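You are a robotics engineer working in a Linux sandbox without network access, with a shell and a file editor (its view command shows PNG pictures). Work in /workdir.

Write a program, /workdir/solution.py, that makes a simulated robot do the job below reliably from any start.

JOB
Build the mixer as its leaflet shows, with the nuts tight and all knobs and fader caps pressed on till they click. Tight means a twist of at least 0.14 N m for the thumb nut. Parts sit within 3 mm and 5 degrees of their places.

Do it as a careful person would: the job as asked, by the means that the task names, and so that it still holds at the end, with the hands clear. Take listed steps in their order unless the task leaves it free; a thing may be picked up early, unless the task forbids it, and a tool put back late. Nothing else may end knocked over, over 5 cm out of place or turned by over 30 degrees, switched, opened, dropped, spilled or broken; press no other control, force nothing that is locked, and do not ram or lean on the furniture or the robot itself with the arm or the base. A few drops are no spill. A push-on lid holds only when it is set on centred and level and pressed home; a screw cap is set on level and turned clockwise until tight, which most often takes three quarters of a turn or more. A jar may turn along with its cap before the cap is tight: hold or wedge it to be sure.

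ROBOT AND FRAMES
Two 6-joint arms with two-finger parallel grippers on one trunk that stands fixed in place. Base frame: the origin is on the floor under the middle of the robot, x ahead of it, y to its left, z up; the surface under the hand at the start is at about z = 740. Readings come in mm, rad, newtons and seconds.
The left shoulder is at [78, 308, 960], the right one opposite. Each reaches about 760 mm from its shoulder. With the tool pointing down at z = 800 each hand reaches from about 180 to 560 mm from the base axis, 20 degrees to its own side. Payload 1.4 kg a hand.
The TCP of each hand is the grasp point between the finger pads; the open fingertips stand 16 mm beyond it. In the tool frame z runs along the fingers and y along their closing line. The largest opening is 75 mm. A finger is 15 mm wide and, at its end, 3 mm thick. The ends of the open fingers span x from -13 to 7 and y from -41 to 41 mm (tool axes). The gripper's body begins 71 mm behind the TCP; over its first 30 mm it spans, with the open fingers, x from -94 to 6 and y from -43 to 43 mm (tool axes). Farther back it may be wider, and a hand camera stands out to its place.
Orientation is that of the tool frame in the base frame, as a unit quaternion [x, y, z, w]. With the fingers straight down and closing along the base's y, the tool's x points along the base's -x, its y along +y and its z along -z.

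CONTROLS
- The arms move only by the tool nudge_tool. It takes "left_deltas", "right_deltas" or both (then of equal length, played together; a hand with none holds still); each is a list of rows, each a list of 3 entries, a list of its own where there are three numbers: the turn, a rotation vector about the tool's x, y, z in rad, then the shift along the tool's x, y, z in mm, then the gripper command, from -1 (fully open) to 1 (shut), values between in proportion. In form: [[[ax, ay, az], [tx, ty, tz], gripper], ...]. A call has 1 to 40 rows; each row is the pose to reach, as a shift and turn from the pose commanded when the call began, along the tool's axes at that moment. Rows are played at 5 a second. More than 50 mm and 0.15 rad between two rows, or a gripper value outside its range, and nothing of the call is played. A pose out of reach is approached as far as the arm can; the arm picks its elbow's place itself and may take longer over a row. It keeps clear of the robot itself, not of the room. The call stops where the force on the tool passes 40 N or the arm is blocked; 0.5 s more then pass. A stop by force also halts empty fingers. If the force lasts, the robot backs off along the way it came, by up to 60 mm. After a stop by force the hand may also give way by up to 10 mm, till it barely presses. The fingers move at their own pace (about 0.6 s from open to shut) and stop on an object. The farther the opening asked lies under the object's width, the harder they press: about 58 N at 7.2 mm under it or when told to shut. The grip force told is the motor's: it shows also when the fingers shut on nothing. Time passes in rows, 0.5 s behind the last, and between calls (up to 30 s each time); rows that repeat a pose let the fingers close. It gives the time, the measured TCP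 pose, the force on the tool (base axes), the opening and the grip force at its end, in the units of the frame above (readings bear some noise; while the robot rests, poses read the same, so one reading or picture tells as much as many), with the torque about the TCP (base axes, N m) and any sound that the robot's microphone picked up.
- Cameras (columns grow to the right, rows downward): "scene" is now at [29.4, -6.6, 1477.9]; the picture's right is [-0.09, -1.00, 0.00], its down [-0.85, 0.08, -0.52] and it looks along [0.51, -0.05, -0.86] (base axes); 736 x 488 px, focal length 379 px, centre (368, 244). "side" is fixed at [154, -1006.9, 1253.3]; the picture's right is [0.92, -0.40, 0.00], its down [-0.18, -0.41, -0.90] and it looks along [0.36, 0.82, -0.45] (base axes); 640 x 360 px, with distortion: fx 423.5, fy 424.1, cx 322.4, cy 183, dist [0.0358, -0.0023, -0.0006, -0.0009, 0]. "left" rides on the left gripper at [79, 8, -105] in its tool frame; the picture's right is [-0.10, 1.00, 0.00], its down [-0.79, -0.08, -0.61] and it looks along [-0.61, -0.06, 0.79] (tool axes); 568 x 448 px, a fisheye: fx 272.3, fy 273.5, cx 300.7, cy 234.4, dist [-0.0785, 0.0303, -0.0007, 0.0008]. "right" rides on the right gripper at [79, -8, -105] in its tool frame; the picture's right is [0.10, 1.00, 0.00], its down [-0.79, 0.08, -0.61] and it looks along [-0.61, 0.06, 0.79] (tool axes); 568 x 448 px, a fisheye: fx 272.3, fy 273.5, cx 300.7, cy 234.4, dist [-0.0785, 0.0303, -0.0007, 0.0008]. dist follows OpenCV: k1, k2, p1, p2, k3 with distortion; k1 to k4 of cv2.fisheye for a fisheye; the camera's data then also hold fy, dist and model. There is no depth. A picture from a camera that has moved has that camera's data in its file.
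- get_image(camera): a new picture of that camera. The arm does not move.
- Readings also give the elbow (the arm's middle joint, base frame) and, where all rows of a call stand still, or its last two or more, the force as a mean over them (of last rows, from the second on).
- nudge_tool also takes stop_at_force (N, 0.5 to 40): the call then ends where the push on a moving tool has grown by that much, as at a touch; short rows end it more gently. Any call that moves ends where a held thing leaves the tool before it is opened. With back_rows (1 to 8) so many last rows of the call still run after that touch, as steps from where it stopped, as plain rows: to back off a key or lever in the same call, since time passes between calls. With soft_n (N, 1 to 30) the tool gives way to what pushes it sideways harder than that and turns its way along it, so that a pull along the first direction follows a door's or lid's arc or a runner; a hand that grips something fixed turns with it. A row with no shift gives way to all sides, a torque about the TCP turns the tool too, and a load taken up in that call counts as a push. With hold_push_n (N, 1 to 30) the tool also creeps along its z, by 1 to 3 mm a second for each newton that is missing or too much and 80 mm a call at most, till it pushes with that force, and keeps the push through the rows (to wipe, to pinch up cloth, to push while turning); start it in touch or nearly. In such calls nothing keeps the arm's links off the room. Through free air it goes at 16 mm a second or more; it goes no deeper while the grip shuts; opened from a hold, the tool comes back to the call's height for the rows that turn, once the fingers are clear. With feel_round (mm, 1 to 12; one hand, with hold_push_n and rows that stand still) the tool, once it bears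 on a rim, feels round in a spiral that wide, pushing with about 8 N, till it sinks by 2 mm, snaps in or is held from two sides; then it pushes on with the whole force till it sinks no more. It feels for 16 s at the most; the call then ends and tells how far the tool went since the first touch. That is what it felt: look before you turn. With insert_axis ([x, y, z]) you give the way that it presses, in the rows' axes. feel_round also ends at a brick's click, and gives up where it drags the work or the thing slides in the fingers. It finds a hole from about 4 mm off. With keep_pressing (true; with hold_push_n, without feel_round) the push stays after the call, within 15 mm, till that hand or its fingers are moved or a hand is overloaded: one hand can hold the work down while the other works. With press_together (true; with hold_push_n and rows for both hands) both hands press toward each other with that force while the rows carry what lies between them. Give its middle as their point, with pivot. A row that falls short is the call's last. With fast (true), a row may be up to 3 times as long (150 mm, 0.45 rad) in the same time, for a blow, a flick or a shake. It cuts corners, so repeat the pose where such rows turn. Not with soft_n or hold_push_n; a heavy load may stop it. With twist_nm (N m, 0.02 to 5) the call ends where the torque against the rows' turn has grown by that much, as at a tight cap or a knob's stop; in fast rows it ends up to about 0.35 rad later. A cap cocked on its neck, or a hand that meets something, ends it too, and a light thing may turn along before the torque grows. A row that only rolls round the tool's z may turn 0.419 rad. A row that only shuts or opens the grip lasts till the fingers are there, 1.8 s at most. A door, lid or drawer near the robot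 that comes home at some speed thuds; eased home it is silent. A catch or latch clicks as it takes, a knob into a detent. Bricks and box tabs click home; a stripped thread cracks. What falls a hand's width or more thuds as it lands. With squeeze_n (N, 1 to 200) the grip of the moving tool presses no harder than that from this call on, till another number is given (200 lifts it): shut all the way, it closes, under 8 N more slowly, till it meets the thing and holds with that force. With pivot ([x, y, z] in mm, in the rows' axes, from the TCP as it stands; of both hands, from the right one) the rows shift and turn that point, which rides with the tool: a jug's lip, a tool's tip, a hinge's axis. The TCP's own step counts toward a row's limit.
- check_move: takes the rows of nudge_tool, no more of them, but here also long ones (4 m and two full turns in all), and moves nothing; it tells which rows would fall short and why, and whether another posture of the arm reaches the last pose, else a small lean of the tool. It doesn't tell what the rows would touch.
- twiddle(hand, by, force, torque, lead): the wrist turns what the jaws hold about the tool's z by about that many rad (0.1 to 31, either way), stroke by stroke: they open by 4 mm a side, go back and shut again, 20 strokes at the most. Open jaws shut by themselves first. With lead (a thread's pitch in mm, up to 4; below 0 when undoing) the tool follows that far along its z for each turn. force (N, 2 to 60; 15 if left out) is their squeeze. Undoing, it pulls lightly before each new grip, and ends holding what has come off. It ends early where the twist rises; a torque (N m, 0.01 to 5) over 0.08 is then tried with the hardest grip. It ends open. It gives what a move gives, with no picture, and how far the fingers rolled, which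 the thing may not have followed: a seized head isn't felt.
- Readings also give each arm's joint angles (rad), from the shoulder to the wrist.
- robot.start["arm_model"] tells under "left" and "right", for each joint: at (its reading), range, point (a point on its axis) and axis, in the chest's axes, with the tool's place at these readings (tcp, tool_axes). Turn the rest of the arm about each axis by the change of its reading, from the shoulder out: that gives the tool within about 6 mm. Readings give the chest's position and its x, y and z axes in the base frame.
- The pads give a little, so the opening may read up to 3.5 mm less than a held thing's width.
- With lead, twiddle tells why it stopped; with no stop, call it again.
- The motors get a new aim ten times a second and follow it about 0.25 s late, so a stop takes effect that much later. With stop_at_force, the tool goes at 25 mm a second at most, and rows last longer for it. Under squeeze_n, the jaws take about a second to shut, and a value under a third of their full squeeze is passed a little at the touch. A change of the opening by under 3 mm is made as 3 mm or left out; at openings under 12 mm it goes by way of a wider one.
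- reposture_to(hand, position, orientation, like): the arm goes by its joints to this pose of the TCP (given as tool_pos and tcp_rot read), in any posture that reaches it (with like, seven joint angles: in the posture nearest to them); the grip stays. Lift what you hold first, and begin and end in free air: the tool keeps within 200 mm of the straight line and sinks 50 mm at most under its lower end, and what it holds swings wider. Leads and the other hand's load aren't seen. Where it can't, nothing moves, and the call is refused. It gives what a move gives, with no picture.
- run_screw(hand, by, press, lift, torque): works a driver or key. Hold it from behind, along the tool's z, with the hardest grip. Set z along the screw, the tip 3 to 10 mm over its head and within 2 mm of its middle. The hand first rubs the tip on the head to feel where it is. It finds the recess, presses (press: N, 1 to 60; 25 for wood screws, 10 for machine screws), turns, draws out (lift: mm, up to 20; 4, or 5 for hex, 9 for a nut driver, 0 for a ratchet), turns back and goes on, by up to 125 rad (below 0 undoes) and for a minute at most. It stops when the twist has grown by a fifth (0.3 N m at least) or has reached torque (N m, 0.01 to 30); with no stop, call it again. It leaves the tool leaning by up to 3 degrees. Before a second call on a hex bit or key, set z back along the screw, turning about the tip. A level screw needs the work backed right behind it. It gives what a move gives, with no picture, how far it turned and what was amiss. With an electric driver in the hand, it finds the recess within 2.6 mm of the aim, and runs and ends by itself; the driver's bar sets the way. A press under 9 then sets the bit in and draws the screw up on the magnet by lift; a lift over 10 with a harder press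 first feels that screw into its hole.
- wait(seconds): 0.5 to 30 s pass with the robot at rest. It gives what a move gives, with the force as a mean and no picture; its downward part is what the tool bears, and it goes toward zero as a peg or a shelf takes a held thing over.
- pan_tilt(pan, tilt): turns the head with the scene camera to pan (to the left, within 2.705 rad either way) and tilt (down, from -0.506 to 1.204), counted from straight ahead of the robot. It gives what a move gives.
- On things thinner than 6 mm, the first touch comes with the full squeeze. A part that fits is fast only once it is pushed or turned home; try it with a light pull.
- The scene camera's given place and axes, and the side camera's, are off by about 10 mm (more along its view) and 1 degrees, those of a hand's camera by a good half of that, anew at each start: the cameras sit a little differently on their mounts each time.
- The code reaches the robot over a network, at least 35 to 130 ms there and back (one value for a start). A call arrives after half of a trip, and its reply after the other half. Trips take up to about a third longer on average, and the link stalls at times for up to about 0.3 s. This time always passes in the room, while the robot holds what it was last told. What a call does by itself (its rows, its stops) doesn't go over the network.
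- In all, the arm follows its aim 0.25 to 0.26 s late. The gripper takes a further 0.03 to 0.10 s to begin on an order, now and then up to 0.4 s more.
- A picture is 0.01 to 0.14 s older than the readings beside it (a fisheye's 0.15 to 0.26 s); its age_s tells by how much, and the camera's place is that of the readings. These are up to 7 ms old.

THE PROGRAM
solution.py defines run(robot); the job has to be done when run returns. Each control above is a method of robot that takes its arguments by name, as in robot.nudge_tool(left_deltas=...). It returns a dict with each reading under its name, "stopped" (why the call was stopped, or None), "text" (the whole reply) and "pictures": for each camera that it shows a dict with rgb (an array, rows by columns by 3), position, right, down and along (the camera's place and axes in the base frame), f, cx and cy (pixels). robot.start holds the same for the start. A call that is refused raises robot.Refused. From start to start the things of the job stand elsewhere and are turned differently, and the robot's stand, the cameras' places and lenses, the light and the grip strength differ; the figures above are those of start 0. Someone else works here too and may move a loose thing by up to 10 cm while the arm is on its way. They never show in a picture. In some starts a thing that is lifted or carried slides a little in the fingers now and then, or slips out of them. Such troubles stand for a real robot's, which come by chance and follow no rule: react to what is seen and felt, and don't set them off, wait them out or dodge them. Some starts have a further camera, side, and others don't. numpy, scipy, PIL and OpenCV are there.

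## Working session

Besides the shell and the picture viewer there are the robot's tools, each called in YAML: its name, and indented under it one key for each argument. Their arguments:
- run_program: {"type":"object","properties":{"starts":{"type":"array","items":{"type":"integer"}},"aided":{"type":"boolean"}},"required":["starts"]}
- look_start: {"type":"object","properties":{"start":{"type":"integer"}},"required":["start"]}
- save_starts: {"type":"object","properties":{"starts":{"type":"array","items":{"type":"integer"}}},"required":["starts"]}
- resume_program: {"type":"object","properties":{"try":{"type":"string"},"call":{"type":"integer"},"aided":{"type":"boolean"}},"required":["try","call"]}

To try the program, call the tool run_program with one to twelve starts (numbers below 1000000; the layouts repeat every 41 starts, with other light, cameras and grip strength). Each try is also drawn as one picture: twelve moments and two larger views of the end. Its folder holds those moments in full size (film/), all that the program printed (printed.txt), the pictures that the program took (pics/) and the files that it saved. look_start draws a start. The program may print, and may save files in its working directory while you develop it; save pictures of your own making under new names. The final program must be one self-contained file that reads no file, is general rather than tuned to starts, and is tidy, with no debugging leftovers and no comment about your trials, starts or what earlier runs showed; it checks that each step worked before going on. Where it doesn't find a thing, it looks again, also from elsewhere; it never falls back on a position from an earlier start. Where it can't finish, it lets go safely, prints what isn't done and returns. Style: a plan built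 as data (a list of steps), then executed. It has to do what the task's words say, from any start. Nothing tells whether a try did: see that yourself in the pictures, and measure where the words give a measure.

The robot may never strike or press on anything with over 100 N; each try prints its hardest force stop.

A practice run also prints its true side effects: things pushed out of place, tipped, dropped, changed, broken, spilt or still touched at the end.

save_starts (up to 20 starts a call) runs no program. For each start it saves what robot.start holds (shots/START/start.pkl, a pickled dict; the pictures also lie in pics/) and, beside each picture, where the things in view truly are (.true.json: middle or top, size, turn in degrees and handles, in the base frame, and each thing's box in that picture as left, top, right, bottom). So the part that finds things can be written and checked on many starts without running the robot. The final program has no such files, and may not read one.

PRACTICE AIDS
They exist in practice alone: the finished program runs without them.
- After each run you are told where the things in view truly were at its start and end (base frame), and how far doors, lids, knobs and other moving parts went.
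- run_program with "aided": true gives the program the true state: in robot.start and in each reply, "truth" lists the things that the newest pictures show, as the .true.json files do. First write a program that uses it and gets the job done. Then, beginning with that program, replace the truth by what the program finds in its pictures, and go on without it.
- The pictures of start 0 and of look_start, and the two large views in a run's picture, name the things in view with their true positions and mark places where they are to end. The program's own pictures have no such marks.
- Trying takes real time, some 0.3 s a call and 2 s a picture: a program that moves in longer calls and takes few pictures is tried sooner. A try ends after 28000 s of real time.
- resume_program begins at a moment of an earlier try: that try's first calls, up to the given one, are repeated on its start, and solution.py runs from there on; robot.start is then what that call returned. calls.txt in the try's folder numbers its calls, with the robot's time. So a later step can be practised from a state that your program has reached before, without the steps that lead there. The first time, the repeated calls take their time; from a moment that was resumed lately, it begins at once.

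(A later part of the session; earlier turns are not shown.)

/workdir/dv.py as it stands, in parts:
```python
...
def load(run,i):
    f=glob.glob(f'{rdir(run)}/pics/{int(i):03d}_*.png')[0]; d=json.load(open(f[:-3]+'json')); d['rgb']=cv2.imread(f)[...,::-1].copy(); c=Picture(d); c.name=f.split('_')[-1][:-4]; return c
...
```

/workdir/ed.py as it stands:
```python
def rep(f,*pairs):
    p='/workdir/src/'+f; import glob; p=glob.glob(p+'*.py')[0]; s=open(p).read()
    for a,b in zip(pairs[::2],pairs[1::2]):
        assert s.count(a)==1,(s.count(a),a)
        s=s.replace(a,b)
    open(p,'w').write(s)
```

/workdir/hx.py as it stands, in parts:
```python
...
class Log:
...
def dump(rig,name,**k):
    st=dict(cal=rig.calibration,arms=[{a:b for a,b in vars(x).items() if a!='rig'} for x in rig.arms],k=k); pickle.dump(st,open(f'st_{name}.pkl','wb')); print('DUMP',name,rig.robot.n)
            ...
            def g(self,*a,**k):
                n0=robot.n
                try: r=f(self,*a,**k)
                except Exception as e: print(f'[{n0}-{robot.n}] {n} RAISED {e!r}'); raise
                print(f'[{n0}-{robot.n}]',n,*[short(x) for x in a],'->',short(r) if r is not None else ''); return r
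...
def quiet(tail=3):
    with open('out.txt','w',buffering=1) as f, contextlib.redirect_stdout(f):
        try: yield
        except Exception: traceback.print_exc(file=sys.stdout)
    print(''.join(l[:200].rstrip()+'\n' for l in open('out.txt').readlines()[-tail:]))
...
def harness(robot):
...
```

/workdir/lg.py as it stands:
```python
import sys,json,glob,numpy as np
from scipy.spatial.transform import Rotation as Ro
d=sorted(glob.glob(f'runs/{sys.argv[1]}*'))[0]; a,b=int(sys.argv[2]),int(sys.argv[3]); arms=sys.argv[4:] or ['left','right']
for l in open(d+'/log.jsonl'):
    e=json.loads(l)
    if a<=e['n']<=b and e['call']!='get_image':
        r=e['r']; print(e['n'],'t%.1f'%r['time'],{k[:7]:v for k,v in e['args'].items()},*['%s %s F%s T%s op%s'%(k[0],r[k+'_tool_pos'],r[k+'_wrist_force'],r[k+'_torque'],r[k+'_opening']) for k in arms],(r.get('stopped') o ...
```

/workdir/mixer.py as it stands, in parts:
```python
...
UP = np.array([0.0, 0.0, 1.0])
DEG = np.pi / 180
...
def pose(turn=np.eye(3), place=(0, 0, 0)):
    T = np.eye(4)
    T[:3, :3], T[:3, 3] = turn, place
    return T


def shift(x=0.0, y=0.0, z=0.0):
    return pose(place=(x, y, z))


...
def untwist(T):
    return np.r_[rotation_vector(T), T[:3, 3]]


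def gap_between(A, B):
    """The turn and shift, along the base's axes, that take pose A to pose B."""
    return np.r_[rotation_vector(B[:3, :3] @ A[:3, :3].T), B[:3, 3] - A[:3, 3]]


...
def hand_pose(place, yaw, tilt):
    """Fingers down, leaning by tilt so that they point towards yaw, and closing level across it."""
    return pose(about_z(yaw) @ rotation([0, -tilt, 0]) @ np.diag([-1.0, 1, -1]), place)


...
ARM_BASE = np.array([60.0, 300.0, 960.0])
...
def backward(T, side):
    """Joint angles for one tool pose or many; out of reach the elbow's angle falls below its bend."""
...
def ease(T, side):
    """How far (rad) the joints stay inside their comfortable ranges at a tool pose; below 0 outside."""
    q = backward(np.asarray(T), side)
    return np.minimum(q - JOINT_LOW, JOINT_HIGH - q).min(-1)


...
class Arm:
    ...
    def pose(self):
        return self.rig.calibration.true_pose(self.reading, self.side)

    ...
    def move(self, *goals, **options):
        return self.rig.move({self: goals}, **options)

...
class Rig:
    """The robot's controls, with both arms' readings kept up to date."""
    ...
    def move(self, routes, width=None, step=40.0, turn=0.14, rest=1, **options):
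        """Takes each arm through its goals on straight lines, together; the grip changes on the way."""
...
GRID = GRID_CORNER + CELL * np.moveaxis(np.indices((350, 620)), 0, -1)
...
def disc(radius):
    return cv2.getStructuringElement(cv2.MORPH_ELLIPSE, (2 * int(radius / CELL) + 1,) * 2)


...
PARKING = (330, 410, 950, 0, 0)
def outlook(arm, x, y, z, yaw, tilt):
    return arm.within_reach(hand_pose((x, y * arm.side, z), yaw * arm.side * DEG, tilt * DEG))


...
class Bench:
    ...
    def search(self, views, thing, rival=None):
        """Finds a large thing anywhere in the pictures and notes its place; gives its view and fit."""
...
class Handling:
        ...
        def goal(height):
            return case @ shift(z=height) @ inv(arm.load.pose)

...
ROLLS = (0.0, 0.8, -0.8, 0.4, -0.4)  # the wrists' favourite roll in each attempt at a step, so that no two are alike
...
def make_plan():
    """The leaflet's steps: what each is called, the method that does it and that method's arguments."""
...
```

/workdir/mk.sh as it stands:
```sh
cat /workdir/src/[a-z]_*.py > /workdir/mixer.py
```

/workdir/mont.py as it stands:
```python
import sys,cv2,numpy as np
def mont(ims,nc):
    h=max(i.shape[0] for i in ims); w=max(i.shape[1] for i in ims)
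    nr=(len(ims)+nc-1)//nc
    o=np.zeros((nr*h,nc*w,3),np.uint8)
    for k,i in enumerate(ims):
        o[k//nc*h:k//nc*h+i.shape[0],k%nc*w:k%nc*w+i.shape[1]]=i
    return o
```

```bash
cd /workdir; cat truth.py; cat sv.py | head -40; python3 - <<'E'
from truth import *
import glob,json
for s in range(25):
    T={}
    for f in glob.glob(f'shots/{s}/**/*.true.json',recursive=True):
        d=json.load(open(f)); 
        for t in (d if isinstance(d,list) else d.get('things',[])): T[t['name']]=t
    print(s,*['%s(%.0f,%.0f,%.0f)'%(n[:4],*T[n]['centre'][:2],T[n]['yaw']) for n in('mixer case','main card','faceplate') if n in T])
E
python3 lg.py 031_start10 104 112 | cut -c1-420;  python3 lg.py 031_start10 241 246 | cut -c1-420; python3 lg.py 031_start24 153 157 | cut -c1-420
```

```text
import json,glob,numpy as np
def things(s):
    th={}
    for f in glob.glob(f'shots/{s}/pics/*.true.json'):
        for t in json.load(open(f))['things']: th[(t['name'],tuple(t['centre']))]=t
    return list(th.values())
import sys,time
from dv import *
class Stub:
    def __init__(s,st): s.start=st
def offline(path,s):
    d=pickle.load(open(path,'rb')); st=d.get('start') or shot(s); rig=Rig(Stub(st)); views=[]
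    for a in rig.arms: a.tool_in_camera=d['tic'][a.name]
    for name,reading,op,pic in d['pics']:
        a=getattr(rig,name); a.reading,a.opening=reading,op; a.picture=lambda pic=pic:Picture(pic); views.append(View(a))
    return d,rig,views
def mapim(b):
    h=b.relief(b.scene()); im=np.zeros(h.shape+(3,),np.uint8); im[b.low]=(40,40,40); im[b.table]=(120,60,60); im[b.open]=(110,130,145); m=(h>0)&(h<TALL); im[m]=(h[m,None]*2+(60,100,40)).clip(0,255)
    col=dict(nut=(255,150,0),yellow=(255,255,0),red=(255,0,0),blue=(0,0,255),black=(0,0,0),cap=(255,255,255))
    for p in b.parts: r,c=cells(p.place); cv2.circle(im,(int(c),int(r)),4,col[p.kind],-1)
    return np.ascontiguousarray(im[::-1,::-1])
def report(d,b):
    tr=d['truth']; g=lambda n:[t for t in tr if t['name']==n][0]
    for n,k,off in(('main card','rack',-22),('mixer case','case',0),('faceplate','plate',0)):
        t=g(n); e=gap_between(on_table(*t['centre'][:2],t['yaw']*DEG)@shift(off),b.place(k)); print(k,e[3:5].round(0),round(e[2]/DEG,1),end='; ')
    print({k:[round(float(p.weight),1) for p in b.parts if p.kind==k] for k in PART_MODELS})
    for t in tr:
        k=t['name'].split()[0].replace('thumb','nut')
        if k in PART_MODELS:
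            e=min([norm(p.place-t['centre'][:2]) for p in b.parts if p.kind==k]+[999])
            if e>25: print('  MISS',k,t['centre'],round(e))
if __name__=='__main__':
    ims=[]
    for f in sorted(glob.glob(f'runs/{sys.argv[1]}*/survey.pkl')):
        s=int(f.split('start')[1].split('/')[0])
        if sys.argv[2:] and str(s) not in sys.argv[2:]: continue
        d,rig,views=offline(f,s); b=Bench(rig); t=time.time()
        try: b.take_in(views)
        except Trouble as e: print(s,e); continue
        print(s,'%.0fs'%(time.time()-t),end=' '); report(d,b); ims.append(mapim(b)); pickle.dump({k:v for k,v in vars(b).items() if k!='rig'},open(f'/workdir/v/bench{s}.pkl','wb'))
    save(mont(ims,3))
0 mixe(610,-85,85) main(628,160,-92) face(660,-494,-61)
1 mixe(572,108,-79) main(528,354,-90) face(541,-284,-98)
2 mixe(616,30,-90) main(598,313,-85) face(634,-312,-179)
3 mixe(628,120,-96) main(617,350,-92) face(628,-239,95)
4 mixe(675,-14,-95) main(652,267,-89) face(760,-406,40)
5 mixe(626,53,-86) main(634,314,-85) face(576,-275,89)
6 mixe(561,29,-90) main(595,268,-92) face(548,-319,-11)
7 mixe(596,14,-89) main(576,275,-92) face(744,-406,-95)
8 mixe(592,95,-96) main(545,335,-92) face(625,-300,-171)
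9 mixe(557,115,-84) main(503,358,-82) face(680,-276,22)
10 mixe(622,4,76) main(650,298,-75) face(673,-339,-117)
11 mixe(612,-64,-99) main(587,202,-95) face(608,-406,-79)
12 mixe(557,-74,-88) main(530,201,-85) face(552,-402,-111)
13 mixe(631,-100,-95) main(598,225,-124) face(679,-403,-13)
14 mixe(591,-18,-89) main(597,253,-93) face(661,-390,-13)
15 mixe(565,75,-88) main(565,332,-103) face(727,-301,5)
16 mixe(589,22,-86) main(631,274,-95) face(621,-332,-85)
17 mixe(559,60,-91) main(543,290,-92) face(632,-354,-172)
18 mixe(580,18,-88) main(636,295,-81) face(726,-351,144)
19 mixe(616,38,-106) main(637,280,-92) face(653,-293,-88)
20 mixe(554,41,-94) main(591,309,-69) face(592,-303,-123)
21 mixe(605,54,-111) main(651,337,-75) face(643,-265,-97)
22 mixe(565,57,-88) main(614,296,-81) face(674,-287,177)
23 mixe(588,44,-88) main(604,309,-92) face(600,-323,170)
24 mixe(541,-95,91) main(543,202,-105) face(578,-443,109)
105 t165.9 {'right_d': 4, 'stop_at': 20} l [574.2, 135.8, 805.0] F[-1.5, 0.5, 2.1] T[0.07, 0.08, 0.02] op21.7 r [660.7, -119.2, 816.7] F[6.2, 2.5, -0.1] T[-0.02, 0.04, 0.02] op22.0 
106 t167.4 {'left_de': 3, 'right_d': 3, 'squeeze': 200} l [574.8, 135.9, 805.7] F[2.6, -1.2, 3.6] T[0.11, 0.08, 0.0] op4.9 r [660.6, -118.9, 816.8] F[-0.2, -0.8, -0.5] T[0.07, -0.07, -0.01] op4.9 
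107 t172.2 {'left_de': 36, 'right_d': 36} l [440.5, 169.7, 805.5] F[-2.4, -0.9, 2.8] T[0.36, 0.05, 0.06] op5.3 r [464.1, -94.8, 812.6] F[-3.2, -1.4, -3.9] T[0.09, -0.06, -0.06] op4.9 stopped in row 21 (left hand): the force on the tool passed 
108 t173.2 {'left_de': 2, 'right_d': 2} l [440.8, 170.1, 805.5] F[-1.6, -0.2, 4.1] T[0.2, 0.01, -0.01] op5.3 r [463.6, -93.5, 814.7] F[0.3, 0.4, -8.2] T[0.03, -0.04, -0.08] op4.9 
109 t174.8 {'left_de': 3, 'right_d': 3} l [440.4, 167.4, 805.6] F[-2.1, -1.5, 2.7] T[0.07, -0.02, 0.03] op22.0 r [471.8, -90.4, 822.3] F[2.5, 1.5, -0.5] T[0.03, 0.02, -0.01] op22.0 
110 t176.5 {'left_de': 5, 'right_d': 5} l [443.9, 168.6, 862.9] F[3.9, -1.6, 0.0] T[0.0, 0.07, 0.02] op22.0 r [478.2, -87.8, 880.7] F[0.0, 0.5, -1.8] T[0.05, 0.01, 0.0] op22.0 
241 t372.4 {'right_d': 4, 'stop_at': 20} l [488.0, 81.9, 806.6] F[-0.7, 0.2, 2.9] T[0.09, -0.05, 0.03] op22.0 r [535.5, -189.8, 811.8] F[-0.7, -0.4, 1.8] T[0.04, 0.03, -0.01] op22.0 
242 t373.5 {'right_d': 2} l [488.0, 81.9, 806.5] F[-0.1, 0.8, 3.8] T[0.05, -0.06, 0.03] op22.0 r [535.8, -188.8, 811.9] F[1.1, 0.4, 1.1] T[-0.02, 0.11, 0.02] op22.0 
243 t374.9 {'left_de': 3, 'right_d': 3, 'squeeze': 200} l [488.3, 81.4, 807.2] F[1.9, -0.8, 3.2] T[0.08, 0.13, -0.03] op4.9 r [535.7, -187.9, 811.7] F[-0.1, -0.6, 1.6] T[-0.04, 0.07, 0.0] op4.9 
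244 t378.5 {'left_de': 18, 'right_d': 18} l [414.5, 62.0, 807.7] F[-2.2, -3.4, -4.8] T[0.1, -0.09, 0.04] op5.3 r [588.8, -145.6, 812.8] F[5.6, 1.7, 1.5] T[0.0, 0.15, 0.01] op4.9 stopped in row 15 (right hand): the force on the tool passed
245 t379.9 {'left_de': 4, 'right_d': 4} l [414.0, 61.6, 807.3] F[2.4, -2.5, 0.6] T[0.02, 0.06, 0.02] op4.9 r [588.2, -145.8, 811.2] F[2.8, 0.0, 5.4] T[0.06, 0.03, 0.03] op4.9 
246 t381.4 {'left_de': 3, 'right_d': 3} l [416.9, 62.6, 807.4] F[-0.6, 0.7, -0.5] T[0.02, 0.01, -0.02] op22.0 r [587.3, -147.2, 810.3] F[0.6, 0.3, 3.7] T[-0.04, 0.05, -0.01] op22.0 
153 t228.1 {'right_d': 4, 'stop_at': 20} l [608.6, 7.0, 818.9] F[-4.3, 2.3, -0.4] T[0.0, -0.04, 0.03] op22.4 r [459.5, -202.0, 820.2] F[-0.9, -0.8, 1.1] T[0.02, -0.01, 0.03] op22.1 
154 t229.5 {'left_de': 3, 'right_d': 3, 'squeeze': 200} l [608.3, 7.8, 818.1] F[5.9, -2.9, 0.6] T[0.03, 0.08, 0.0] op5.1 r [459.5, -202.1, 820.4] F[0.0, -1.1, 0.7] T[0.08, 0.04, 0.06] op5.1 
155 t236.8 {'left_de': 34, 'right_d': 34} l [355.7, 40.9, 815.6] F[0.8, 1.1, 0.4] T[-0.12, 0.11, 0.0] op5.4 r [490.2, -174.3, 810.3] F[0.0, -2.5, 4.0] T[0.27, 0.34, 0.04] op5.8 stopped in row 34 (right hand): the arm was blocked; the com
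156 t237.8 {'left_de': 2, 'right_d': 2} l [356.2, 41.2, 814.8] F[-6.4, 5.1, 10.1] T[-0.38, 0.02, 0.0] op5.4 r [490.3, -174.2, 810.5] F[3.7, -1.2, 3.1] T[0.41, 0.27, 0.07] op5.8 
157 t239.1 {'left_de': 3, 'right_d': 3} l [357.7, 37.6, 813.7] F[-2.0, 2.0, 0.9] T[0.03, 0.02, 0.04] op22.4 r [496.1, -170.6, 811.2] F[-0.9, -1.3, 1.1] T[-0.07, 0.01, 0.03] op21.8 
```

```bash
cd /workdir; cat > solution.py <<'E'
import sys; sys.path.insert(0,'/workdir')
from hx import *
import re
def run(robot):
    rig=Rig(robot); R=rig.right; out=[]
    rig.left.move(outlook(rig.left,*PARKING)); R.move(hand_pose((400,-200,900),0,0))
    for z in (765,880):
      for y in (-300,-220,-150,-75,0,75,150,225):
        for yaw in (-90,-45,0,45,90,135):
          for tilt in (0,20):
            xs=np.arange(470,140,-10); P=[hand_pose((x,y,z),yaw*DEG,tilt*DEG) for x in xs]
            P=[T for T in P if ease(T,-1)>0]
            if len(P)<2: continue
            rows=[untwist(inv(R.aim)@T) for T in P]
            try: r=robot.check_move(right_deltas=[[s[:3].tolist(),s[3:].tolist(),0] for s in rows])
            except robot.Refused as e: r={'text':'REFUSED '+str(e)}
            out.append((z,y,yaw,tilt,np.array(P),r['text']))
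    pickle.dump(out,open('probe.pkl','wb')); print(len(out)); print(out[40][-1][:1500])
E
```

```text
(no output)
```

run_program:
  starts: [24]
  aided: true

```text
start 24: the program ran to its end; ended at 12 s after 146 calls; force stops 0; side effects: none; picture: runs/032_start24/film.png
truly, at the start (base frame, mm): mixer case middle [541.0, -95.0, 770.0], turned 91.0 degrees; channel card middle [566.0, 287.0, 776.0], turned -105.0 degrees; channel card middle [531.0, 159.0, 776.0], turned -105.0 degrees; channel card middle [554.0, 244.0, 776.0], turned -105.0 degrees; main card middle [543.0, 202.0, 776.0], turned -105.0 degrees; faceplate middle [578.0, -443.0, 758.0], turned 109.0 degrees; thumb nut middle [284.0, 78.0, 746.0], turned -12.0 degrees; thumb nut middle [325.0, 116.0, 746.0], turned 163.0 degrees; thumb nut middle [385.0, -111.0, 746.0], turned 64.0 degrees; thumb nut middle [328.0, -355.0, 746.0], turned -171.0 degrees; red knob middle [328.0, -25.0, 749.0], turned -136.0 degrees; red knob middle [377.0, 138.0, 749.0], turned -96.0 degrees; red knob middle [388.0, -291.0, 749.0], turned -106.0 degrees; blue knob middle [329.0, 34.0, 749.0], turned 124.0 degrees; blue knob middle [373.0, -229.0, 749.0], turned 35.0 degrees; blue knob middle [328.0, 249.0, 749.0], turned -60.0 degrees
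truly, at the end (base frame, mm): mixer case middle [541.0, -95.0, 770.0], turned 91.0 degrees; channel card middle [566.0, 287.0, 776.0], turned -105.0 degrees; channel card middle [531.0, 159.0, 776.0], turned -105.0 degrees; channel card middle [554.0, 244.0, 776.0], turned -105.0 degrees; main card middle [543.0, 202.0, 776.0], turned -105.0 degrees; faceplate middle [578.0, -443.0, 758.0], turned 109.0 degrees; thumb nut middle [284.0, 78.0, 746.0], turned -12.0 degrees; thumb nut middle [325.0, 116.0, 746.0], turned 163.0 degrees; thumb nut middle [385.0, -111.0, 746.0], turned 64.0 degrees; thumb nut middle [328.0, -355.0, 746.0], turned -171.0 degrees; red knob middle [328.0, -25.0, 749.0], turned -136.0 degrees; red knob middle [377.0, 138.0, 749.0], turned -96.0 degrees; red knob middle [388.0, -291.0, 749.0], turned -106.0 degrees; blue knob middle [329.0, 34.0, 749.0], turned 124.0 degrees; blue knob middle [373.0, -229.0, 749.0], turned 35.0 degrees; blue knob middle [328.0, 249.0, 749.0], turned -60.0 degrees
144
right hand would fall short: row 21, 22, 23, 24, 25, 26, 27, 28, 29, 30, 31, 32, 33 (row 21: the arm would meet the robot's body; short by 4.0 mm and 0.0 rad; no clear posture reaches the last pose from here)
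```

```bash
cd /workdir; cat > t39.py <<'E'
from dv import *
import re
out=pickle.load(open('runs/032_start24/probe.pkl','rb'))
tab={}
for z,y,yaw,tilt,P,t in out:
    m=re.search(r'row (\d+): ([^;]*);',t)
    if m:
        k=int(m[1])-1; q=backward(P[k],-1)
        s='%3d%s(q0 %2.0f)'%(P[k][0,3],'B' if 'body' in m[2] else 'A' if 'other arm' in m[2] else '?',q[0]/DEG)
    else: s='ok>%3d     '%P[-1][0,3]
    tab.setdefault((z,tilt,y),{})[yaw]=s
for k in sorted(tab): print(k,*['%4d: %s'%(y,s) for y,s in tab[k].items()])
E
python3 t39.py
```

```text
(765, 0, -300)  -90: 220B(q0 -15)  -45: 200B(q0 -10)    0: 200B(q0  0)   45: 200B(q0 10)   90: 220B(q0 15)
(765, 0, -220)  -90: 220B(q0 13)  -45: 200B(q0 16)    0: 190B(q0 25)   45: 200B(q0 33)   90: 220B(q0 38)  135: 270B(q0 32)
(765, 0, -150)  -90: ok>350       -45: 200B(q0 35)    0: 160B(q0 46)   45: 210B(q0 45)   90: 220B(q0 50)  135: 270B(q0 45)
(765, 0, -75)  -45: 200B(q0 49)    0: 160B(q0 57)   45: 210B(q0 55)   90: 220B(q0 59)  135: 270B(q0 55)
(765, 0, 0)  -45: 200B(q0 58)    0: 160B(q0 64)   45: 210B(q0 61)   90: 220B(q0 65)  135: 270B(q0 62)
(765, 0, 75)  -45: 200B(q0 64)    0: 160B(q0 69)   45: 210B(q0 66)   90: 220B(q0 69)  135: 270B(q0 66)
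(765, 0, 150)  -45: ok>220         0: 160B(q0 72)   45: 210B(q0 69)   90: 210B(q0 73)  135: 270B(q0 70)
(765, 20, -300)  -90: 220B(q0  6)  -45: 270B(q0  3)    0: 290B(q0  0)   45: 250B(q0 -4)   90: 220B(q0 -6)
(765, 20, -220)  -90: ok>340       -45: 270B(q0 25)    0: 290B(q0 20)   45: 250B(q0 21)   90: 220B(q0 22)
(765, 20, -150)  -45: 270B(q0 39)    0: 290B(q0 35)   45: 250B(q0 38)   90: 220B(q0 40)  135: 250B(q0 35)
(765, 20, -75)  -45: 270B(q0 50)    0: 290B(q0 46)   45: 250B(q0 50)   90: 220B(q0 53)  135: 250B(q0 47)
(765, 20, 0)  -45: 270B(q0 57)    0: 300B(q0 53)   45: 250B(q0 58)   90: 220B(q0 61)  135: 250B(q0 55)
(765, 20, 75)  -45: 270B(q0 63)    0: 290B(q0 60)   45: 250B(q0 64)   90: 220B(q0 66)  135: 250B(q0 61)
(765, 20, 150)    0: 290B(q0 65)   45: 250B(q0 68)   90: 220B(q0 70)  135: 250B(q0 65)
(765, 20, 225)   45: 230B(q0 73)   90: 220B(q0 73)  135: 180B(q0 76)
(880, 0, -300)  -90: 180B(q0 -20)  -45: 150B(q0 -14)    0: 210B(q0  0)   45: 150B(q0 14)   90: 180B(q0 20)
(880, 0, -220)  -90: 180B(q0 17)  -45: 150B(q0 22)    0: ok>150        45: 180B(q0 36)   90: ok>150       135: 160B(q0 58)
(880, 0, -150)  -90: ok>350       -45: ok>150         0: ok>150        45: ok>150        90: ok>150       135: ok>150     
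(880, 0, -75)  -45: ok>150         0: ok>150        45: ok>150        90: ok>150       135: ok>150     
(880, 0, 0)  -45: ok>160         0: ok>150        45: ok>150        90: ok>150       135: ok>150     
(880, 0, 75)  -45: ok>190         0: ok>150        45: ok>150        90: ok>150       135: ok>150     
(880, 0, 150)  -45: ok>220         0: ok>150       135: ok>150     
(880, 20, -300)  -90: 180B(q0  7)  -45: 180B(q0  6)    0: 260B(q0  0)   45: 170B(q0 -6)   90: 180B(q0 -7)
(880, 20, -220)  -90: ok>340       -45: 160B(q0 46)    0: 210B(q0 31)   45: 200B(q0 28)   90: 150B(q0 36)  135: 160B(q0 32)
(880, 20, -150)  -45: ok>150         0: ok>150        45: 190B(q0 49)   90: ok>150       135: ok>150     
(880, 20, -75)  -45: ok>190         0: ok>150        45: ok>150        90: ok>150       135: ok>150     
(880, 20, 0)  -45: ok>220         0: ok>150        45: ok>150        90: ok>150       135: ok>150     
(880, 20, 75)  -45: ok>260         0: ok>150        45: ok>150        90: ok>150       135: ok>150     
(880, 20, 150)    0: ok>150        45: ok>150        90: ok>150       135: ok>150     
```

```bash
cd /workdir; python3 - <<'E'
from ed import rep
rep('f','''        self.low = cv2.morphologyEx(low.astype(np.uint8), cv2.MORPH_CLOSE, disc(10)) > 0
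''','''        self.low = (cv2.morphologyEx(low.astype(np.uint8), cv2.MORPH_CLOSE, disc(10)) > 0) & (GRID[..., 0] > BODY_FRONT)
''','''TALL = 400.0
''','''TALL, BODY_FRONT = 400.0, 158.0
''')
rep('g','''        costs = 0.5 * np.maximum(reach, 440) + 0.1 * norm(places - part.place, axis=-1) + 0.15 * inland - 2 * np.minimum(room, 42)
''','''        costs = 0.5 * np.maximum(reach, 440) + 0.1 * norm(places - part.place, axis=-1) + 0.15 * inland - 2 * np.minimum(room, 42)
        costs += 0.5 * np.maximum(BODY_FRONT + 150 - places[..., 0], 0)
''','''                for dx, dy, turn in itertools.product((0, 25, 50), (0, -30, 30, -60, 60), turns):
                    if abs(turn) < 215 * DEG:
                        first, second = (pose(T[:3, :3], goal[:3, 3] + (dx, dy, 0)) for T in (now, goal))
''','''                pivots = [goal[:3, 3] + (dx, dy, 0) for dx in (0, 25, 50, 75) for dy in (0, -30, 30, -60, 60)] + [now[:3, 3]]
                for pivot, turn in itertools.product(pivots, turns):
                    if abs(turn) < 200 * DEG and pivot[0] < 525 and abs(pivot[1]) < 100:
                        first, second = (pose(T[:3, :3], pivot) for T in (now, goal))
''','''            apart = np.logical_and.accumulate(tracks[left, :, 1] - tracks[right, :, 1] > 145).sum()
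''','''            gaps = [arm.side * across_arm(arm, tracks[own], tracks[other]) for arm, own, other in zip(self.arms, (left, right), (right, left))]
            apart = np.logical_and.accumulate(np.maximum(*gaps) < -190).sum()
''','''def turns_between(''','''def across_arm(arm, own, others):
    """How far points lie to the left of the lines along which an arm reaches out to its own points."""
    out, beyond = (own - ARM_BASE * [1, arm.side, 1]) * [1, 1, 0], others - own
    return np.cross(out, beyond)[..., 2] / norm(out, axis=-1)


def turns_between(''')
E
sh mk.sh
python3 - <<'E'
from mixer import *
class A: pass
l,r=A(),A(); l.side=1; r.side=-1
for name,half in(('diag',134.5),('long',111),('short',76)):
  for cx,cy in((450,0),(500,-60),(620,0)):
    print(name,cx,cy,end=': ')
    for a in (-80,-70,-60,-45,-30,0,30,45,60,70,80):
        d=half*np.array([-np.sin(a*DEG),np.cos(a*DEG),0]); c=np.array([cx,cy,0]); print('%d:%.0f/%.0f'%(a,across_arm(l,c+d,c-d),-across_arm(r,c-d,c+d)),end=' ')
    print()
E
```

```text
diag 450 0: -80:-165/162 -70:-194/109 -60:-219/49 -45:-249/-48 -30:-266/-136 0:-248/-248 30:-136/-266 45:-48/-249 60:49/-219 70:109/-194 80:162/-165 
diag 500 -60: -80:-175/114 -70:-203/55 -60:-227/-9 -45:-255/-102 -30:-268/-179 0:-239/-262 30:-121/-258 45:-35/-233 60:57/-198 70:114/-169 80:164/-137 
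diag 620 0: -80:-142/105 -70:-174/48 -60:-203/-11 -45:-238/-97 -30:-261/-171 0:-258/-258 30:-171/-261 45:-97/-238 60:-11/-203 70:48/-174 80:105/-142 
long 450 0: -80:-141/127 -70:-165/85 -60:-186/38 -45:-209/-37 -30:-221/-106 0:-200/-200 30:-106/-221 45:-37/-209 60:38/-186 70:85/-165 80:127/-141 
long 500 -60: -80:-148/89 -70:-172/43 -60:-191/-7 -45:-213/-79 -30:-222/-141 0:-193/-213 30:-96/-216 45:-27/-197 60:44/-168 70:90/-144 80:130/-117 
long 620 0: -80:-120/83 -70:-147/38 -60:-171/-9 -45:-200/-77 -30:-217/-137 0:-210/-210 30:-137/-217 45:-77/-200 60:-9/-171 70:38/-147 80:83/-120 
short 450 0: -80:-101/81 -70:-118/54 -60:-131/24 -45:-146/-23 -30:-152/-68 0:-132/-132 30:-68/-152 45:-23/-146 60:24/-131 70:54/-118 80:81/-101 
short 500 -60: -80:-106/57 -70:-122/27 -60:-135/-4 -45:-148/-50 -30:-152/-91 0:-128/-142 30:-61/-150 45:-17/-138 60:28/-119 70:57/-103 80:84/-85 
short 620 0: -80:-86/53 -70:-105/25 -60:-121/-5 -45:-140/-50 -30:-150/-89 0:-141/-141 30:-89/-150 45:-50/-140 60:-5/-121 70:25/-105 80:53/-86 
```

```bash
cd /workdir; python3 - <<'E'
from ed import rep
rep('g','''            gaps = [arm.side * across_arm(arm, tracks[own], tracks[other]) for arm, own, other in zip(self.arms, (left, right), (right, left))]
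            apart = np.logical_and.accumulate(np.maximum(*gaps) < -190).sum()
''','''            span = tracks[left] - tracks[right]
            apart = np.logical_and.accumulate((span[:, 1] > 110) & (norm(span, axis=1) > 200)).sum()
''','''def across_arm(arm, own, others):
    """How far points lie to the left of the lines along which an arm reaches out to its own points."""
    out, beyond = (own - ARM_BASE * [1, arm.side, 1]) * [1, 1, 0], others - own
    return np.cross(out, beyond)[..., 2] / norm(out, axis=-1)


''','')
E
sh mk.sh
cat > solution.py <<'E'
import sys; sys.path.insert(0,'/workdir')
from hx import *
def drag(self,routes):
    n=len(list(routes.values())[0]); arms=list(routes)
    def show(t):
        u=(arms[0].pose-arms[-1].pose)[:3,3]; d=norm(u); u/=d+1e-9
        print('   ',t,'#%d'%self.robot.n,'d%.1f'%d,*['| %s lag %s trim %s F %s Fu %.0f T%s'%(a.name[0],(a.aim-a.reading)[:3,3].round(0),a.trim[3:].round(0),a.force.round(0),a.force@u,a.torque) for a in arms])
    show('start')
    for f in range(0,n,4):
        st=self.move({a:g[f:f+4] for a,g in routes.items()},step=14,rest=3)['stopped']; show(f)
        if st: return True
    return False
Rig.drag=drag
def run(robot):
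  with quiet(1):
    plan=M.make_plan()[:1]; M.make_plan=lambda:plan; M.ROLLS=M.ROLLS[:2]
    M.run(harness(robot))
E
```

```text
(no output)
```

run_program:
  starts: [10,24]
  aided: true

```text
start 10: the program ran to its end; ended at 264 s after 166 calls; force stops 2, the hardest at 40 N; side effects: none; picture: runs/033_start10/film.png
truly, at the start (base frame, mm): mixer case middle [622.0, 4.0, 770.0], turned 76.0 degrees; channel card middle [627.0, 383.0, 776.0], turned -75.0 degrees; channel card middle [661.0, 255.0, 776.0], turned -75.0 degrees; channel card middle [639.0, 340.0, 776.0], turned -75.0 degrees; main card middle [650.0, 298.0, 776.0], turned -75.0 degrees; faceplate middle [673.0, -339.0, 758.0], turned -117.0 degrees; thumb nut middle [406.0, 168.0, 746.0], turned -79.0 degrees; thumb nut middle [463.0, 183.0, 746.0], turned -93.0 degrees; thumb nut middle [499.0, -210.0, 746.0], turned 146.0 degrees; thumb nut middle [501.0, -269.0, 746.0], turned -100.0 degrees; red knob middle [375.0, 292.0, 749.0], turned -67.0 degrees; red knob middle [508.0, 349.0, 749.0], turned -15.0 degrees; red knob middle [508.0, -319.0, 749.0], turned 105.0 degrees; blue knob middle [507.0, 429.0, 749.0], turned 22.0 degrees; blue knob middle [492.0, -382.0, 749.0], turned -76.0 degrees; blue knob middle [523.0, 476.0, 749.0], turned -145.0 degrees
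truly, at the end (base frame, mm): mixer case middle [490.0, 4.0, 770.0], turned 58.0 degrees; channel card middle [627.0, 383.0, 776.0], turned -75.0 degrees; channel card middle [661.0, 255.0, 776.0], turned -75.0 degrees; channel card middle [639.0, 340.0, 776.0], turned -75.0 degrees; main card middle [650.0, 298.0, 776.0], turned -75.0 degrees; faceplate middle [673.0, -339.0, 758.0], turned -117.0 degrees; thumb nut middle [406.0, 168.0, 746.0], turned -79.0 degrees; thumb nut middle [365.0, 355.0, 746.0], turned -52.0 degrees; thumb nut middle [499.0, -210.0, 746.0], turned 146.0 degrees; thumb nut middle [501.0, -269.0, 746.0], turned -100.0 degrees; red knob middle [375.0, 292.0, 749.0], turned -67.0 degrees; red knob middle [508.0, 349.0, 749.0], turned -15.0 degrees; red knob middle [508.0, -319.0, 749.0], turned 105.0 degrees; blue knob middle [507.0, 429.0, 749.0], turned 22.0 degrees; blue knob middle [492.0, -382.0, 749.0], turned -76.0 degrees; blue knob middle [523.0, 476.0, 749.0], turned -145.0 degrees
Not done: case in front of the robot

start 24: the program ran to its end; ended at 180 s after 110 calls; force stops 0; side effects: none; picture: runs/033_start24/film.png
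truly, at the start (base frame, mm): mixer case middle [541.0, -95.0, 770.0], turned 91.0 degrees; channel card middle [566.0, 287.0, 776.0], turned -105.0 degrees; channel card middle [531.0, 159.0, 776.0], turned -105.0 degrees; channel card middle [554.0, 244.0, 776.0], turned -105.0 degrees; main card middle [543.0, 202.0, 776.0], turned -105.0 degrees; faceplate middle [578.0, -443.0, 758.0], turned 109.0 degrees; thumb nut middle [284.0, 78.0, 746.0], turned -12.0 degrees; thumb nut middle [325.0, 116.0, 746.0], turned 163.0 degrees; thumb nut middle [385.0, -111.0, 746.0], turned 64.0 degrees; thumb nut middle [328.0, -355.0, 746.0], turned -171.0 degrees; red knob middle [328.0, -25.0, 749.0], turned -136.0 degrees; red knob middle [377.0, 138.0, 749.0], turned -96.0 degrees; red knob middle [388.0, -291.0, 749.0], turned -106.0 degrees; blue knob middle [329.0, 34.0, 749.0], turned 124.0 degrees; blue knob middle [373.0, -229.0, 749.0], turned 35.0 degrees; blue knob middle [328.0, 249.0, 749.0], turned -60.0 degrees
truly, at the end (base frame, mm): mixer case middle [499.0, -75.0, 770.0], turned 160.0 degrees; channel card middle [566.0, 287.0, 776.0], turned -105.0 degrees; channel card middle [531.0, 159.0, 776.0], turned -105.0 degrees; channel card middle [554.0, 244.0, 776.0], turned -105.0 degrees; main card middle [543.0, 202.0, 776.0], turned -105.0 degrees; faceplate middle [578.0, -443.0, 758.0], turned 109.0 degrees; thumb nut middle [284.0, 78.0, 746.0], turned -12.0 degrees; thumb nut middle [325.0, 116.0, 746.0], turned 163.0 degrees; thumb nut middle [328.0, -285.0, 746.0], turned 33.0 degrees; thumb nut middle [328.0, -355.0, 746.0], turned -171.0 degrees; red knob middle [328.0, -25.0, 749.0], turned -136.0 degrees; red knob middle [377.0,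 138.0, 749.0], turned -96.0 degrees; red knob middle [388.0, -291.0, 749.0], turned -106.0 degrees; blue knob middle [329.0, 34.0, 749.0], turned 124.0 degrees; blue knob middle [373.0, -229.0, 749.0], turned 35.0 degrees; blue knob middle [328.0, 249.0, 749.0], turned -60.0 degrees
Not done: case in front of the robot
```

```bash
cd /workdir; for s in 10 24; do echo == $s; grep -v '^    see' runs/033_start$s/out.txt | grep -v 'pick\|set_down' | cut -c1-230 ; done
```

```text
== 10
STEP case in front of the robot #0 t0
[0-2] free_hands -> 
SURVEY #24 case(619.1,-2.1,740.0;74.7) rack(645.6,312.5,740.0;-76.3) plate(667.7,-348.1,740.0;-118.0) yellow(400,-189) cap(412,0) cap(422,75) black(446,-165) nut(406,167) red(502,-326) cap(401,-68) nut(493,-215) nut(463,181) nut(4
[91-97] hover L(op21.7) case (111.0,84.1,68.2;-89.7) 14 1.50 -> (619.6,-2.4,740.7;74.9)
[99-105] hover R(op22.0) case (-112.9,-69.1,69.6;-74.7) 14 1.50 -> (620.0,-1.6,740.6;74.7)
    start #107 d272.6 | l lag [-0. -1.  1.] trim [-1. -1.  0.] F [-3.  1.  1.] Fu 2 T[-0.05 -0.04  0.01] | r lag [ 0.  1. -0.] trim [ 1. -0.  2.] F [5. 2. 0.] Fu 1 T[-0.02  0.15 -0.02]
    0 #108 d272.0 | l lag [ 5. -1.  7.] trim [-1. -1.  0.] F [ 5. -2. -6.] Fu -3 T[-0.05  0.01 -0.01] | r lag [ 2. -1.  6.] trim [ 1. -0.  2.] F [ 7.  2. -4.] Fu -0 T[-0.01 -0.08  0.03]
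    4 #109 d271.8 | l lag [ 6. -2.  8.] trim [-1. -1.  0.] F [ 4. -2. -6.] Fu -3 T[ 0.01  0.03 -0.05] | r lag [ 5. -0.  7.] trim [ 1. -0.  2.] F [ 6.  3. -6.] Fu 1 T[ 0.06 -0.05  0.04]
    8 #110 d273.0 | l lag [11. -1.  9.] trim [-1. -1.  0.] F [-8.  2.  3.] Fu 4 T[-0.01 -0.03  0.01] | r lag [ 6. -0.  8.] trim [ 1. -0.  2.] F [ 5.  2. -6.] Fu 1 T[0.08 0.05 0.03]
    #111 stopped in row 4 (left hand): the force on the tool passed its limit at 40 N (the readings are from after the stop); the commanded pose is now the mea
    12 #111 d271.3 | l lag [0. 0. 0.] trim [-1. -1.  0.] F [ 1. -1. -1.] Fu -1 T[0.24 0.02 0.02] | r lag [0. 0. 0.] trim [ 1. -0.  2.] F [-6. -2.  4.] Fu -1 T[ 0.15 -0.03 -0.02]
[90-116] drag_case RAISED Trouble('the case stuck on its way')
case in front of the robot: the case stuck on its way
[116-118] free_hands -> 
SURVEY #140 case(498.6,-2.2,740.0;64.1) rack(645.2,312.9,740.0;-76.3) plate(667.8,-347.3,740.0;-117.8) cap(368,222) cap(430,236) nut(406,167) red(503,-326) yellow(399,-190) nut(496,-276) nut(497,-213) red(511,345) blue(485,-386) r
[141-146] hover L(op22.0) case (111.6,83.9,68.8;-94.1) 14 1.50 -> (501.8,-2.3,738.7;63.9)
[148-154] hover R(op22.0) case (-113.8,-72.7,70.2;-49.1) 14 1.50 -> (498.6,-0.5,739.1;64.2)
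    start #157 d271.4 | l lag [-2.  2. -1.] trim [-1.  1. -1.] F [ 2. -1.  2.] Fu -1 T[ 0.04  0.07 -0.01] | r lag [-7. -2. -3.] trim [-6. -2. -5.] F [-0. -0.  1.] Fu -0 T[ 0.12 -0.07  0.02]
    0 #158 d273.0 | l lag [10. -0.  6.] trim [-1.  1. -1.] F [-10.   1.   7.] Fu 2 T[ 0.1  -0.26  0.01] | r lag [-6. -4.  2.] trim [-6. -2. -5.] F [ 3.  1. -7.] Fu 1 T[ 0.04 -0.03  0.02]
    #159 stopped in row 3 (left hand): the force on the tool passed its limit at 40 N (the readings are from after the stop); the commanded pose is now the mea
    4 #159 d273.5 | l lag [0. 0. 0.] trim [-1.  1. -1.] F [-0. -1.  0.] Fu -1 T[0.17 0.03 0.  ] | r lag [0. 0. 0.] trim [-6. -2. -5.] F [-6. -3. -2.] Fu -3 T[ 0.11 -0.11 -0.01]
[140-164] drag_case RAISED Trouble('the case stuck on its way')
case in front of the robot: the case stuck on its way
[164-166] free_hands -> 
Not done: case in front of the robot
== 24
STEP case in front of the robot #0 t0
[0-1] free_hands -> 
SURVEY #23 case(524.5,-104.6,740.0;90.4) rack(535.6,214.1,740.0;-106.1) plate(558.8,-453.6,740.0;108.6) yellow(378,-45) nut(369,-118) red(369,-297) cap(399,247) red(363,130) red(313,-31) nut(311,108) cap(288,-119) blue(356,-235) b
case in front of the robot: the yellow part is not where it was
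[29-33] free_hands -> 
SURVEY #55 case(524.0,-104.4,740.0;90.4) rack(535.0,214.3,740.0;-106.0) plate(558.3,-453.8,740.0;108.6) yellow(389,40) cap(399,247) red(362,131) red(312,-31) nut(367,-117) cap(288,-119) red(369,-299) nut(268,72) blue(355,-235) nut
[82-87] hover L(op22.1) case (114.4,-70.2,69.9;-120.4) 14 1.50 -> (525.7,-104.1,741.1;90.5)
[88-94] hover R(op22.4) case (-112.8,82.9,69.6;-75.4) 14 1.50 -> (525.9,-102.8,740.0;90.5)
    start #96 d273.3 | l lag [ 1. -1. -1.] trim [ 1. -2. -1.] F [-6.  2.  1.] Fu -1 T[-0.06 -0.06  0.02] | r lag [-0.  0. -1.] trim [-0.  0. -1.] F [ 1. -1.  2.] Fu -0 T[0.07 0.05 0.08]
    0 #97 d274.4 | l lag [1. 5. 4.] trim [ 1. -2. -1.] F [ 7. -6. -5.] Fu -1 T[ 0.03 -0.15  0.02] | r lag [7. 4. 6.] trim [-0.  0. -1.] F [ 3.  0. -5.] Fu 2 T[ 0.03 -0.01 -0.03]
    4 #98 d276.4 | l lag [2. 2. 4.] trim [ 1. -2. -1.] F [ 4. -5. -7.] Fu -2 T[ 0.01 -0.11  0.01] | r lag [13.  1.  7.] trim [-0.  0. -1.] F [-7. -0.  3.] Fu -4 T[-0.18  0.01  0.04]
    8 #99 d275.6 | l lag [ 1. -1.  4.] trim [ 1. -2. -1.] F [ 6. -2. -5.] Fu -1 T[-0.04 -0.01  0.03] | r lag [26. -2. 10.] trim [-0.  0. -1.] F [-14.   2.  16.] Fu -2 T[-0.54  0.21 -0.03]
    12 #100 d273.0 | l lag [ 0. -2.  4.] trim [ 1. -2. -1.] F [ 5. -2. -4.] Fu -2 T[-0.05  0.05  0.03] | r lag [25.  1. 11.] trim [-0.  0. -1.] F [-18.  -2.  17.] Fu -1 T[-0.51  0.05  0.04]
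    16 #101 d270.7 | l lag [ 2. -3.  4.] trim [ 1. -2. -1.] F [ 3. -2. -7.] Fu -3 T[-0.06  0.01  0.05] | r lag [33.  8. 13.] trim [-0.  0. -1.] F [-16.  -4.  24.] Fu 1 T[-0.31  0.49  0.02]
    20 #102 d269.0 | l lag [ 3. -4.  4.] trim [ 1. -2. -1.] F [ 2. -0. -6.] Fu -2 T[-0.14 -0.06  0.  ] | r lag [34. 17. 13.] trim [-0.  0. -1.] F [-15.  -8.  21.] Fu 1 T[-0.04  0.52 -0.04]
    #103 stopped in row 6 (right hand): the held thing left the tool; the commanded pose is now the measured one
    24 #103 d271.3 | l lag [0. 0. 0.] trim [ 1. -2. -1.] F [ 2.  0. -0.] Fu -2 T[-0.06  0.11 -0.03] | r lag [0. 0. 0.] trim [-0.  0. -1.] F [-3. -1.  0.] Fu 1 T[-0.02  0.02 -0.04]
[81-108] drag_case RAISED Trouble('the case stuck on its way')
case in front of the robot: the case stuck on its way
[108-110] free_hands -> 
Not done: case in front of the robot
```

```bash
cd /workdir; python3 - <<'E'
from ed import rep
rep('d','''        """Follows routes against friction and makes up what the hands trail; says whether they were stopped."""
        stopped = self.move(routes, step=14, rest=3)["stopped"]
        lags = {arm: gap_between(arm.pose, goals[-1])[3:5] for arm, goals in routes.items()}
        if not stopped and max(map(norm, lags.values())) > 5:
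            ends = {arm: [shift(*np.clip(lags[arm], -35, 35)) @ goals[-1]] for arm, goals in routes.items()}
            stopped = self.move(ends, step=10, rest=3)["stopped"]
        return bool(stopped)
''','''        """Follows routes against friction, a stretch at a time; says whether the hands were stopped.

        A hand that sinks under its route is raised, or it would dig in. At the end the hands make up what they trail.
        """
        lags = {arm: np.zeros(3) for arm in routes}
        for last in range(0, min(map(len, routes.values())) + 3, 4):
            stretches = {arm: np.array(goals[max(last - 3, 0):last + 1]) for arm, goals in routes.items()}
            if self.move({arm: shift(z=lags[arm][2]) @ goals for arm, goals in stretches.items()}, step=14, rest=2)["stopped"]:
                return True
            for arm, goals in stretches.items():
                lags[arm] = np.clip(gap_between(arm.pose, goals[-1])[3:] + lags[arm] * UP, (-35, -35, 0), (35, 35, 22))
        ends = {arm: [shift(*lags[arm]) @ goals[-1]] for arm, goals in routes.items()}
        return max(norm(lag[:2]) for lag in lags.values()) > 5 and bool(self.move(ends, step=10, rest=3)["stopped"])
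''')
rep('h',"goal)[3:] + 7 * UP) @ tracks[arm]","goal)[3:] + 5 * UP) @ tracks[arm]","tracks[arm][0, 2, 3] - 7 - arm.pose[2, 3]","tracks[arm][0, 2, 3] - 5 - arm.pose[2, 3]")
E
sh mk.sh
cat > solution.py <<'E'
import sys; sys.path.insert(0,'/workdir')
from hx import *
om=Rig.move
def move(self,routes,*a,**k):
    r=om(self,routes,*a,**k); arms=list(routes)
    if k.get('step') in(14,10):
        u=(arms[0].pose-arms[-1].pose)[:3,3]; d=norm(u); u/=d+1e-9
        print('   ','#%d'%self.robot.n,'d%.1f'%d,*['| %s z%.0f lag %s F %s T%s op%.1f'%(a.name[0],a.pose[2,3],(a.aim-a.reading)[:3,3].round(0),a.force.round(0),a.torque,a.opening) for a in arms])
    return r
Rig.move=move
def run(robot):
  with quiet(1):
    plan=M.make_plan()[:1]; M.make_plan=lambda:plan; M.ROLLS=M.ROLLS[:3]
    M.run(harness(robot))
E
```

```text
(no output)
```

run_program:
  starts: [10,24]
  aided: true

```text
start 10: the program ran to its end; ended at 237 s after 153 calls; force stops 0; side effects: none; picture: runs/034_start10/film.png
truly, at the start (base frame, mm): mixer case middle [622.0, 4.0, 770.0], turned 76.0 degrees; channel card middle [627.0, 383.0, 776.0], turned -75.0 degrees; channel card middle [661.0, 255.0, 776.0], turned -75.0 degrees; channel card middle [639.0, 340.0, 776.0], turned -75.0 degrees; main card middle [650.0, 298.0, 776.0], turned -75.0 degrees; faceplate middle [673.0, -339.0, 758.0], turned -117.0 degrees; thumb nut middle [406.0, 168.0, 746.0], turned -79.0 degrees; thumb nut middle [463.0, 183.0, 746.0], turned -93.0 degrees; thumb nut middle [499.0, -210.0, 746.0], turned 146.0 degrees; thumb nut middle [501.0, -269.0, 746.0], turned -100.0 degrees; red knob middle [375.0, 292.0, 749.0], turned -67.0 degrees; red knob middle [508.0, 349.0, 749.0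], turned -15.0 degrees; red knob middle [508.0, -319.0, 749.0], turned 105.0 degrees; blue knob middle [507.0, 429.0, 749.0], turned 22.0 degrees; blue knob middle [492.0, -382.0, 749.0], turned -76.0 degrees; blue knob middle [523.0, 476.0, 749.0], turned -145.0 degrees
truly, at the end (base frame, mm): mixer case middle [427.0, 2.0, 770.0], turned -89.0 degrees; channel card middle [627.0, 383.0, 776.0], turned -75.0 degrees; channel card middle [661.0, 255.0, 776.0], turned -75.0 degrees; channel card middle [639.0, 340.0, 776.0], turned -75.0 degrees; main card middle [650.0, 298.0, 776.0], turned -75.0 degrees; faceplate middle [673.0, -339.0, 758.0], turned -117.0 degrees; thumb nut middle [365.0, 357.0, 746.0], turned -50.0 degrees; thumb nut middle [426.0, 314.0, 746.0], turned -75.0 degrees; thumb nut middle [499.0, -210.0, 746.0], turned 146.0 degrees; thumb nut middle [501.0, -269.0, 746.0], turned -100.0 degrees; red knob middle [375.0, 292.0, 749.0], turned -67.0 degrees; red knob middle [508.0, 349.0, 749.0], turned -15.0 degrees; red knob middle [508.0, -319.0, 749.0], turned 105.0 degrees; blue knob middle [507.0, 429.0, 749.0], turned 22.0 degrees; blue knob middle [492.0, -382.0, 749.0], turned -76.0 degrees; blue knob middle [523.0, 476.0, 749.0], turned -145.0 degrees
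The mixer is built.

start 24: the program ran to its end; ended at 168 s after 115 calls; force stops 0; side effects: none; picture: runs/034_start24/film.png
truly, at the start (base frame, mm): mixer case middle [541.0, -95.0, 770.0], turned 91.0 degrees; channel card middle [566.0, 287.0, 776.0], turned -105.0 degrees; channel card middle [531.0, 159.0, 776.0], turned -105.0 degrees; channel card middle [554.0, 244.0, 776.0], turned -105.0 degrees; main card middle [543.0, 202.0, 776.0], turned -105.0 degrees; faceplate middle [578.0, -443.0, 758.0], turned 109.0 degrees; thumb nut middle [284.0, 78.0, 746.0], turned -12.0 degrees; thumb nut middle [325.0, 116.0, 746.0], turned 163.0 degrees; thumb nut middle [385.0, -111.0, 746.0], turned 64.0 degrees; thumb nut middle [328.0, -355.0, 746.0], turned -171.0 degrees; red knob middle [328.0, -25.0, 749.0], turned -136.0 degrees; red knob middle [377.0, 138.0, 749.0], turned -96.0 degrees; red knob middle [388.0, -291.0, 749.0], turned -106.0 degrees; blue knob middle [329.0, 34.0, 749.0], turned 124.0 degrees; blue knob middle [373.0, -229.0, 749.0], turned 35.0 degrees; blue knob middle [328.0, 249.0, 749.0], turned -60.0 degrees
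truly, at the end (base frame, mm): mixer case middle [440.0, -31.0, 770.0], turned -90.0 degrees; channel card middle [566.0, 287.0, 776.0], turned -105.0 degrees; channel card middle [531.0, 159.0, 776.0], turned -105.0 degrees; channel card middle [554.0, 244.0, 776.0], turned -105.0 degrees; main card middle [543.0, 202.0, 776.0], turned -105.0 degrees; faceplate middle [578.0, -443.0, 758.0], turned 109.0 degrees; thumb nut middle [284.0, 78.0, 746.0], turned -12.0 degrees; thumb nut middle [325.0, 116.0, 746.0], turned 163.0 degrees; thumb nut middle [325.0, -282.0, 746.0], turned 32.0 degrees; thumb nut middle [328.0, -355.0, 746.0], turned -171.0 degrees; red knob middle [328.0, -25.0, 749.0], turned -136.0 degrees; red knob middle [377.0, 138.0, 749.0], turned -96.0 degrees; red knob middle [388.0, -291.0, 749.0], turned -106.0 degrees; blue knob middle [329.0, 34.0, 749.0], turned 124.0 degrees; blue knob middle [373.0, -229.0, 749.0], turned 35.0 degrees; blue knob middle [328.0, 249.0, 749.0], turned -60.0 degrees
The mixer is built.
```

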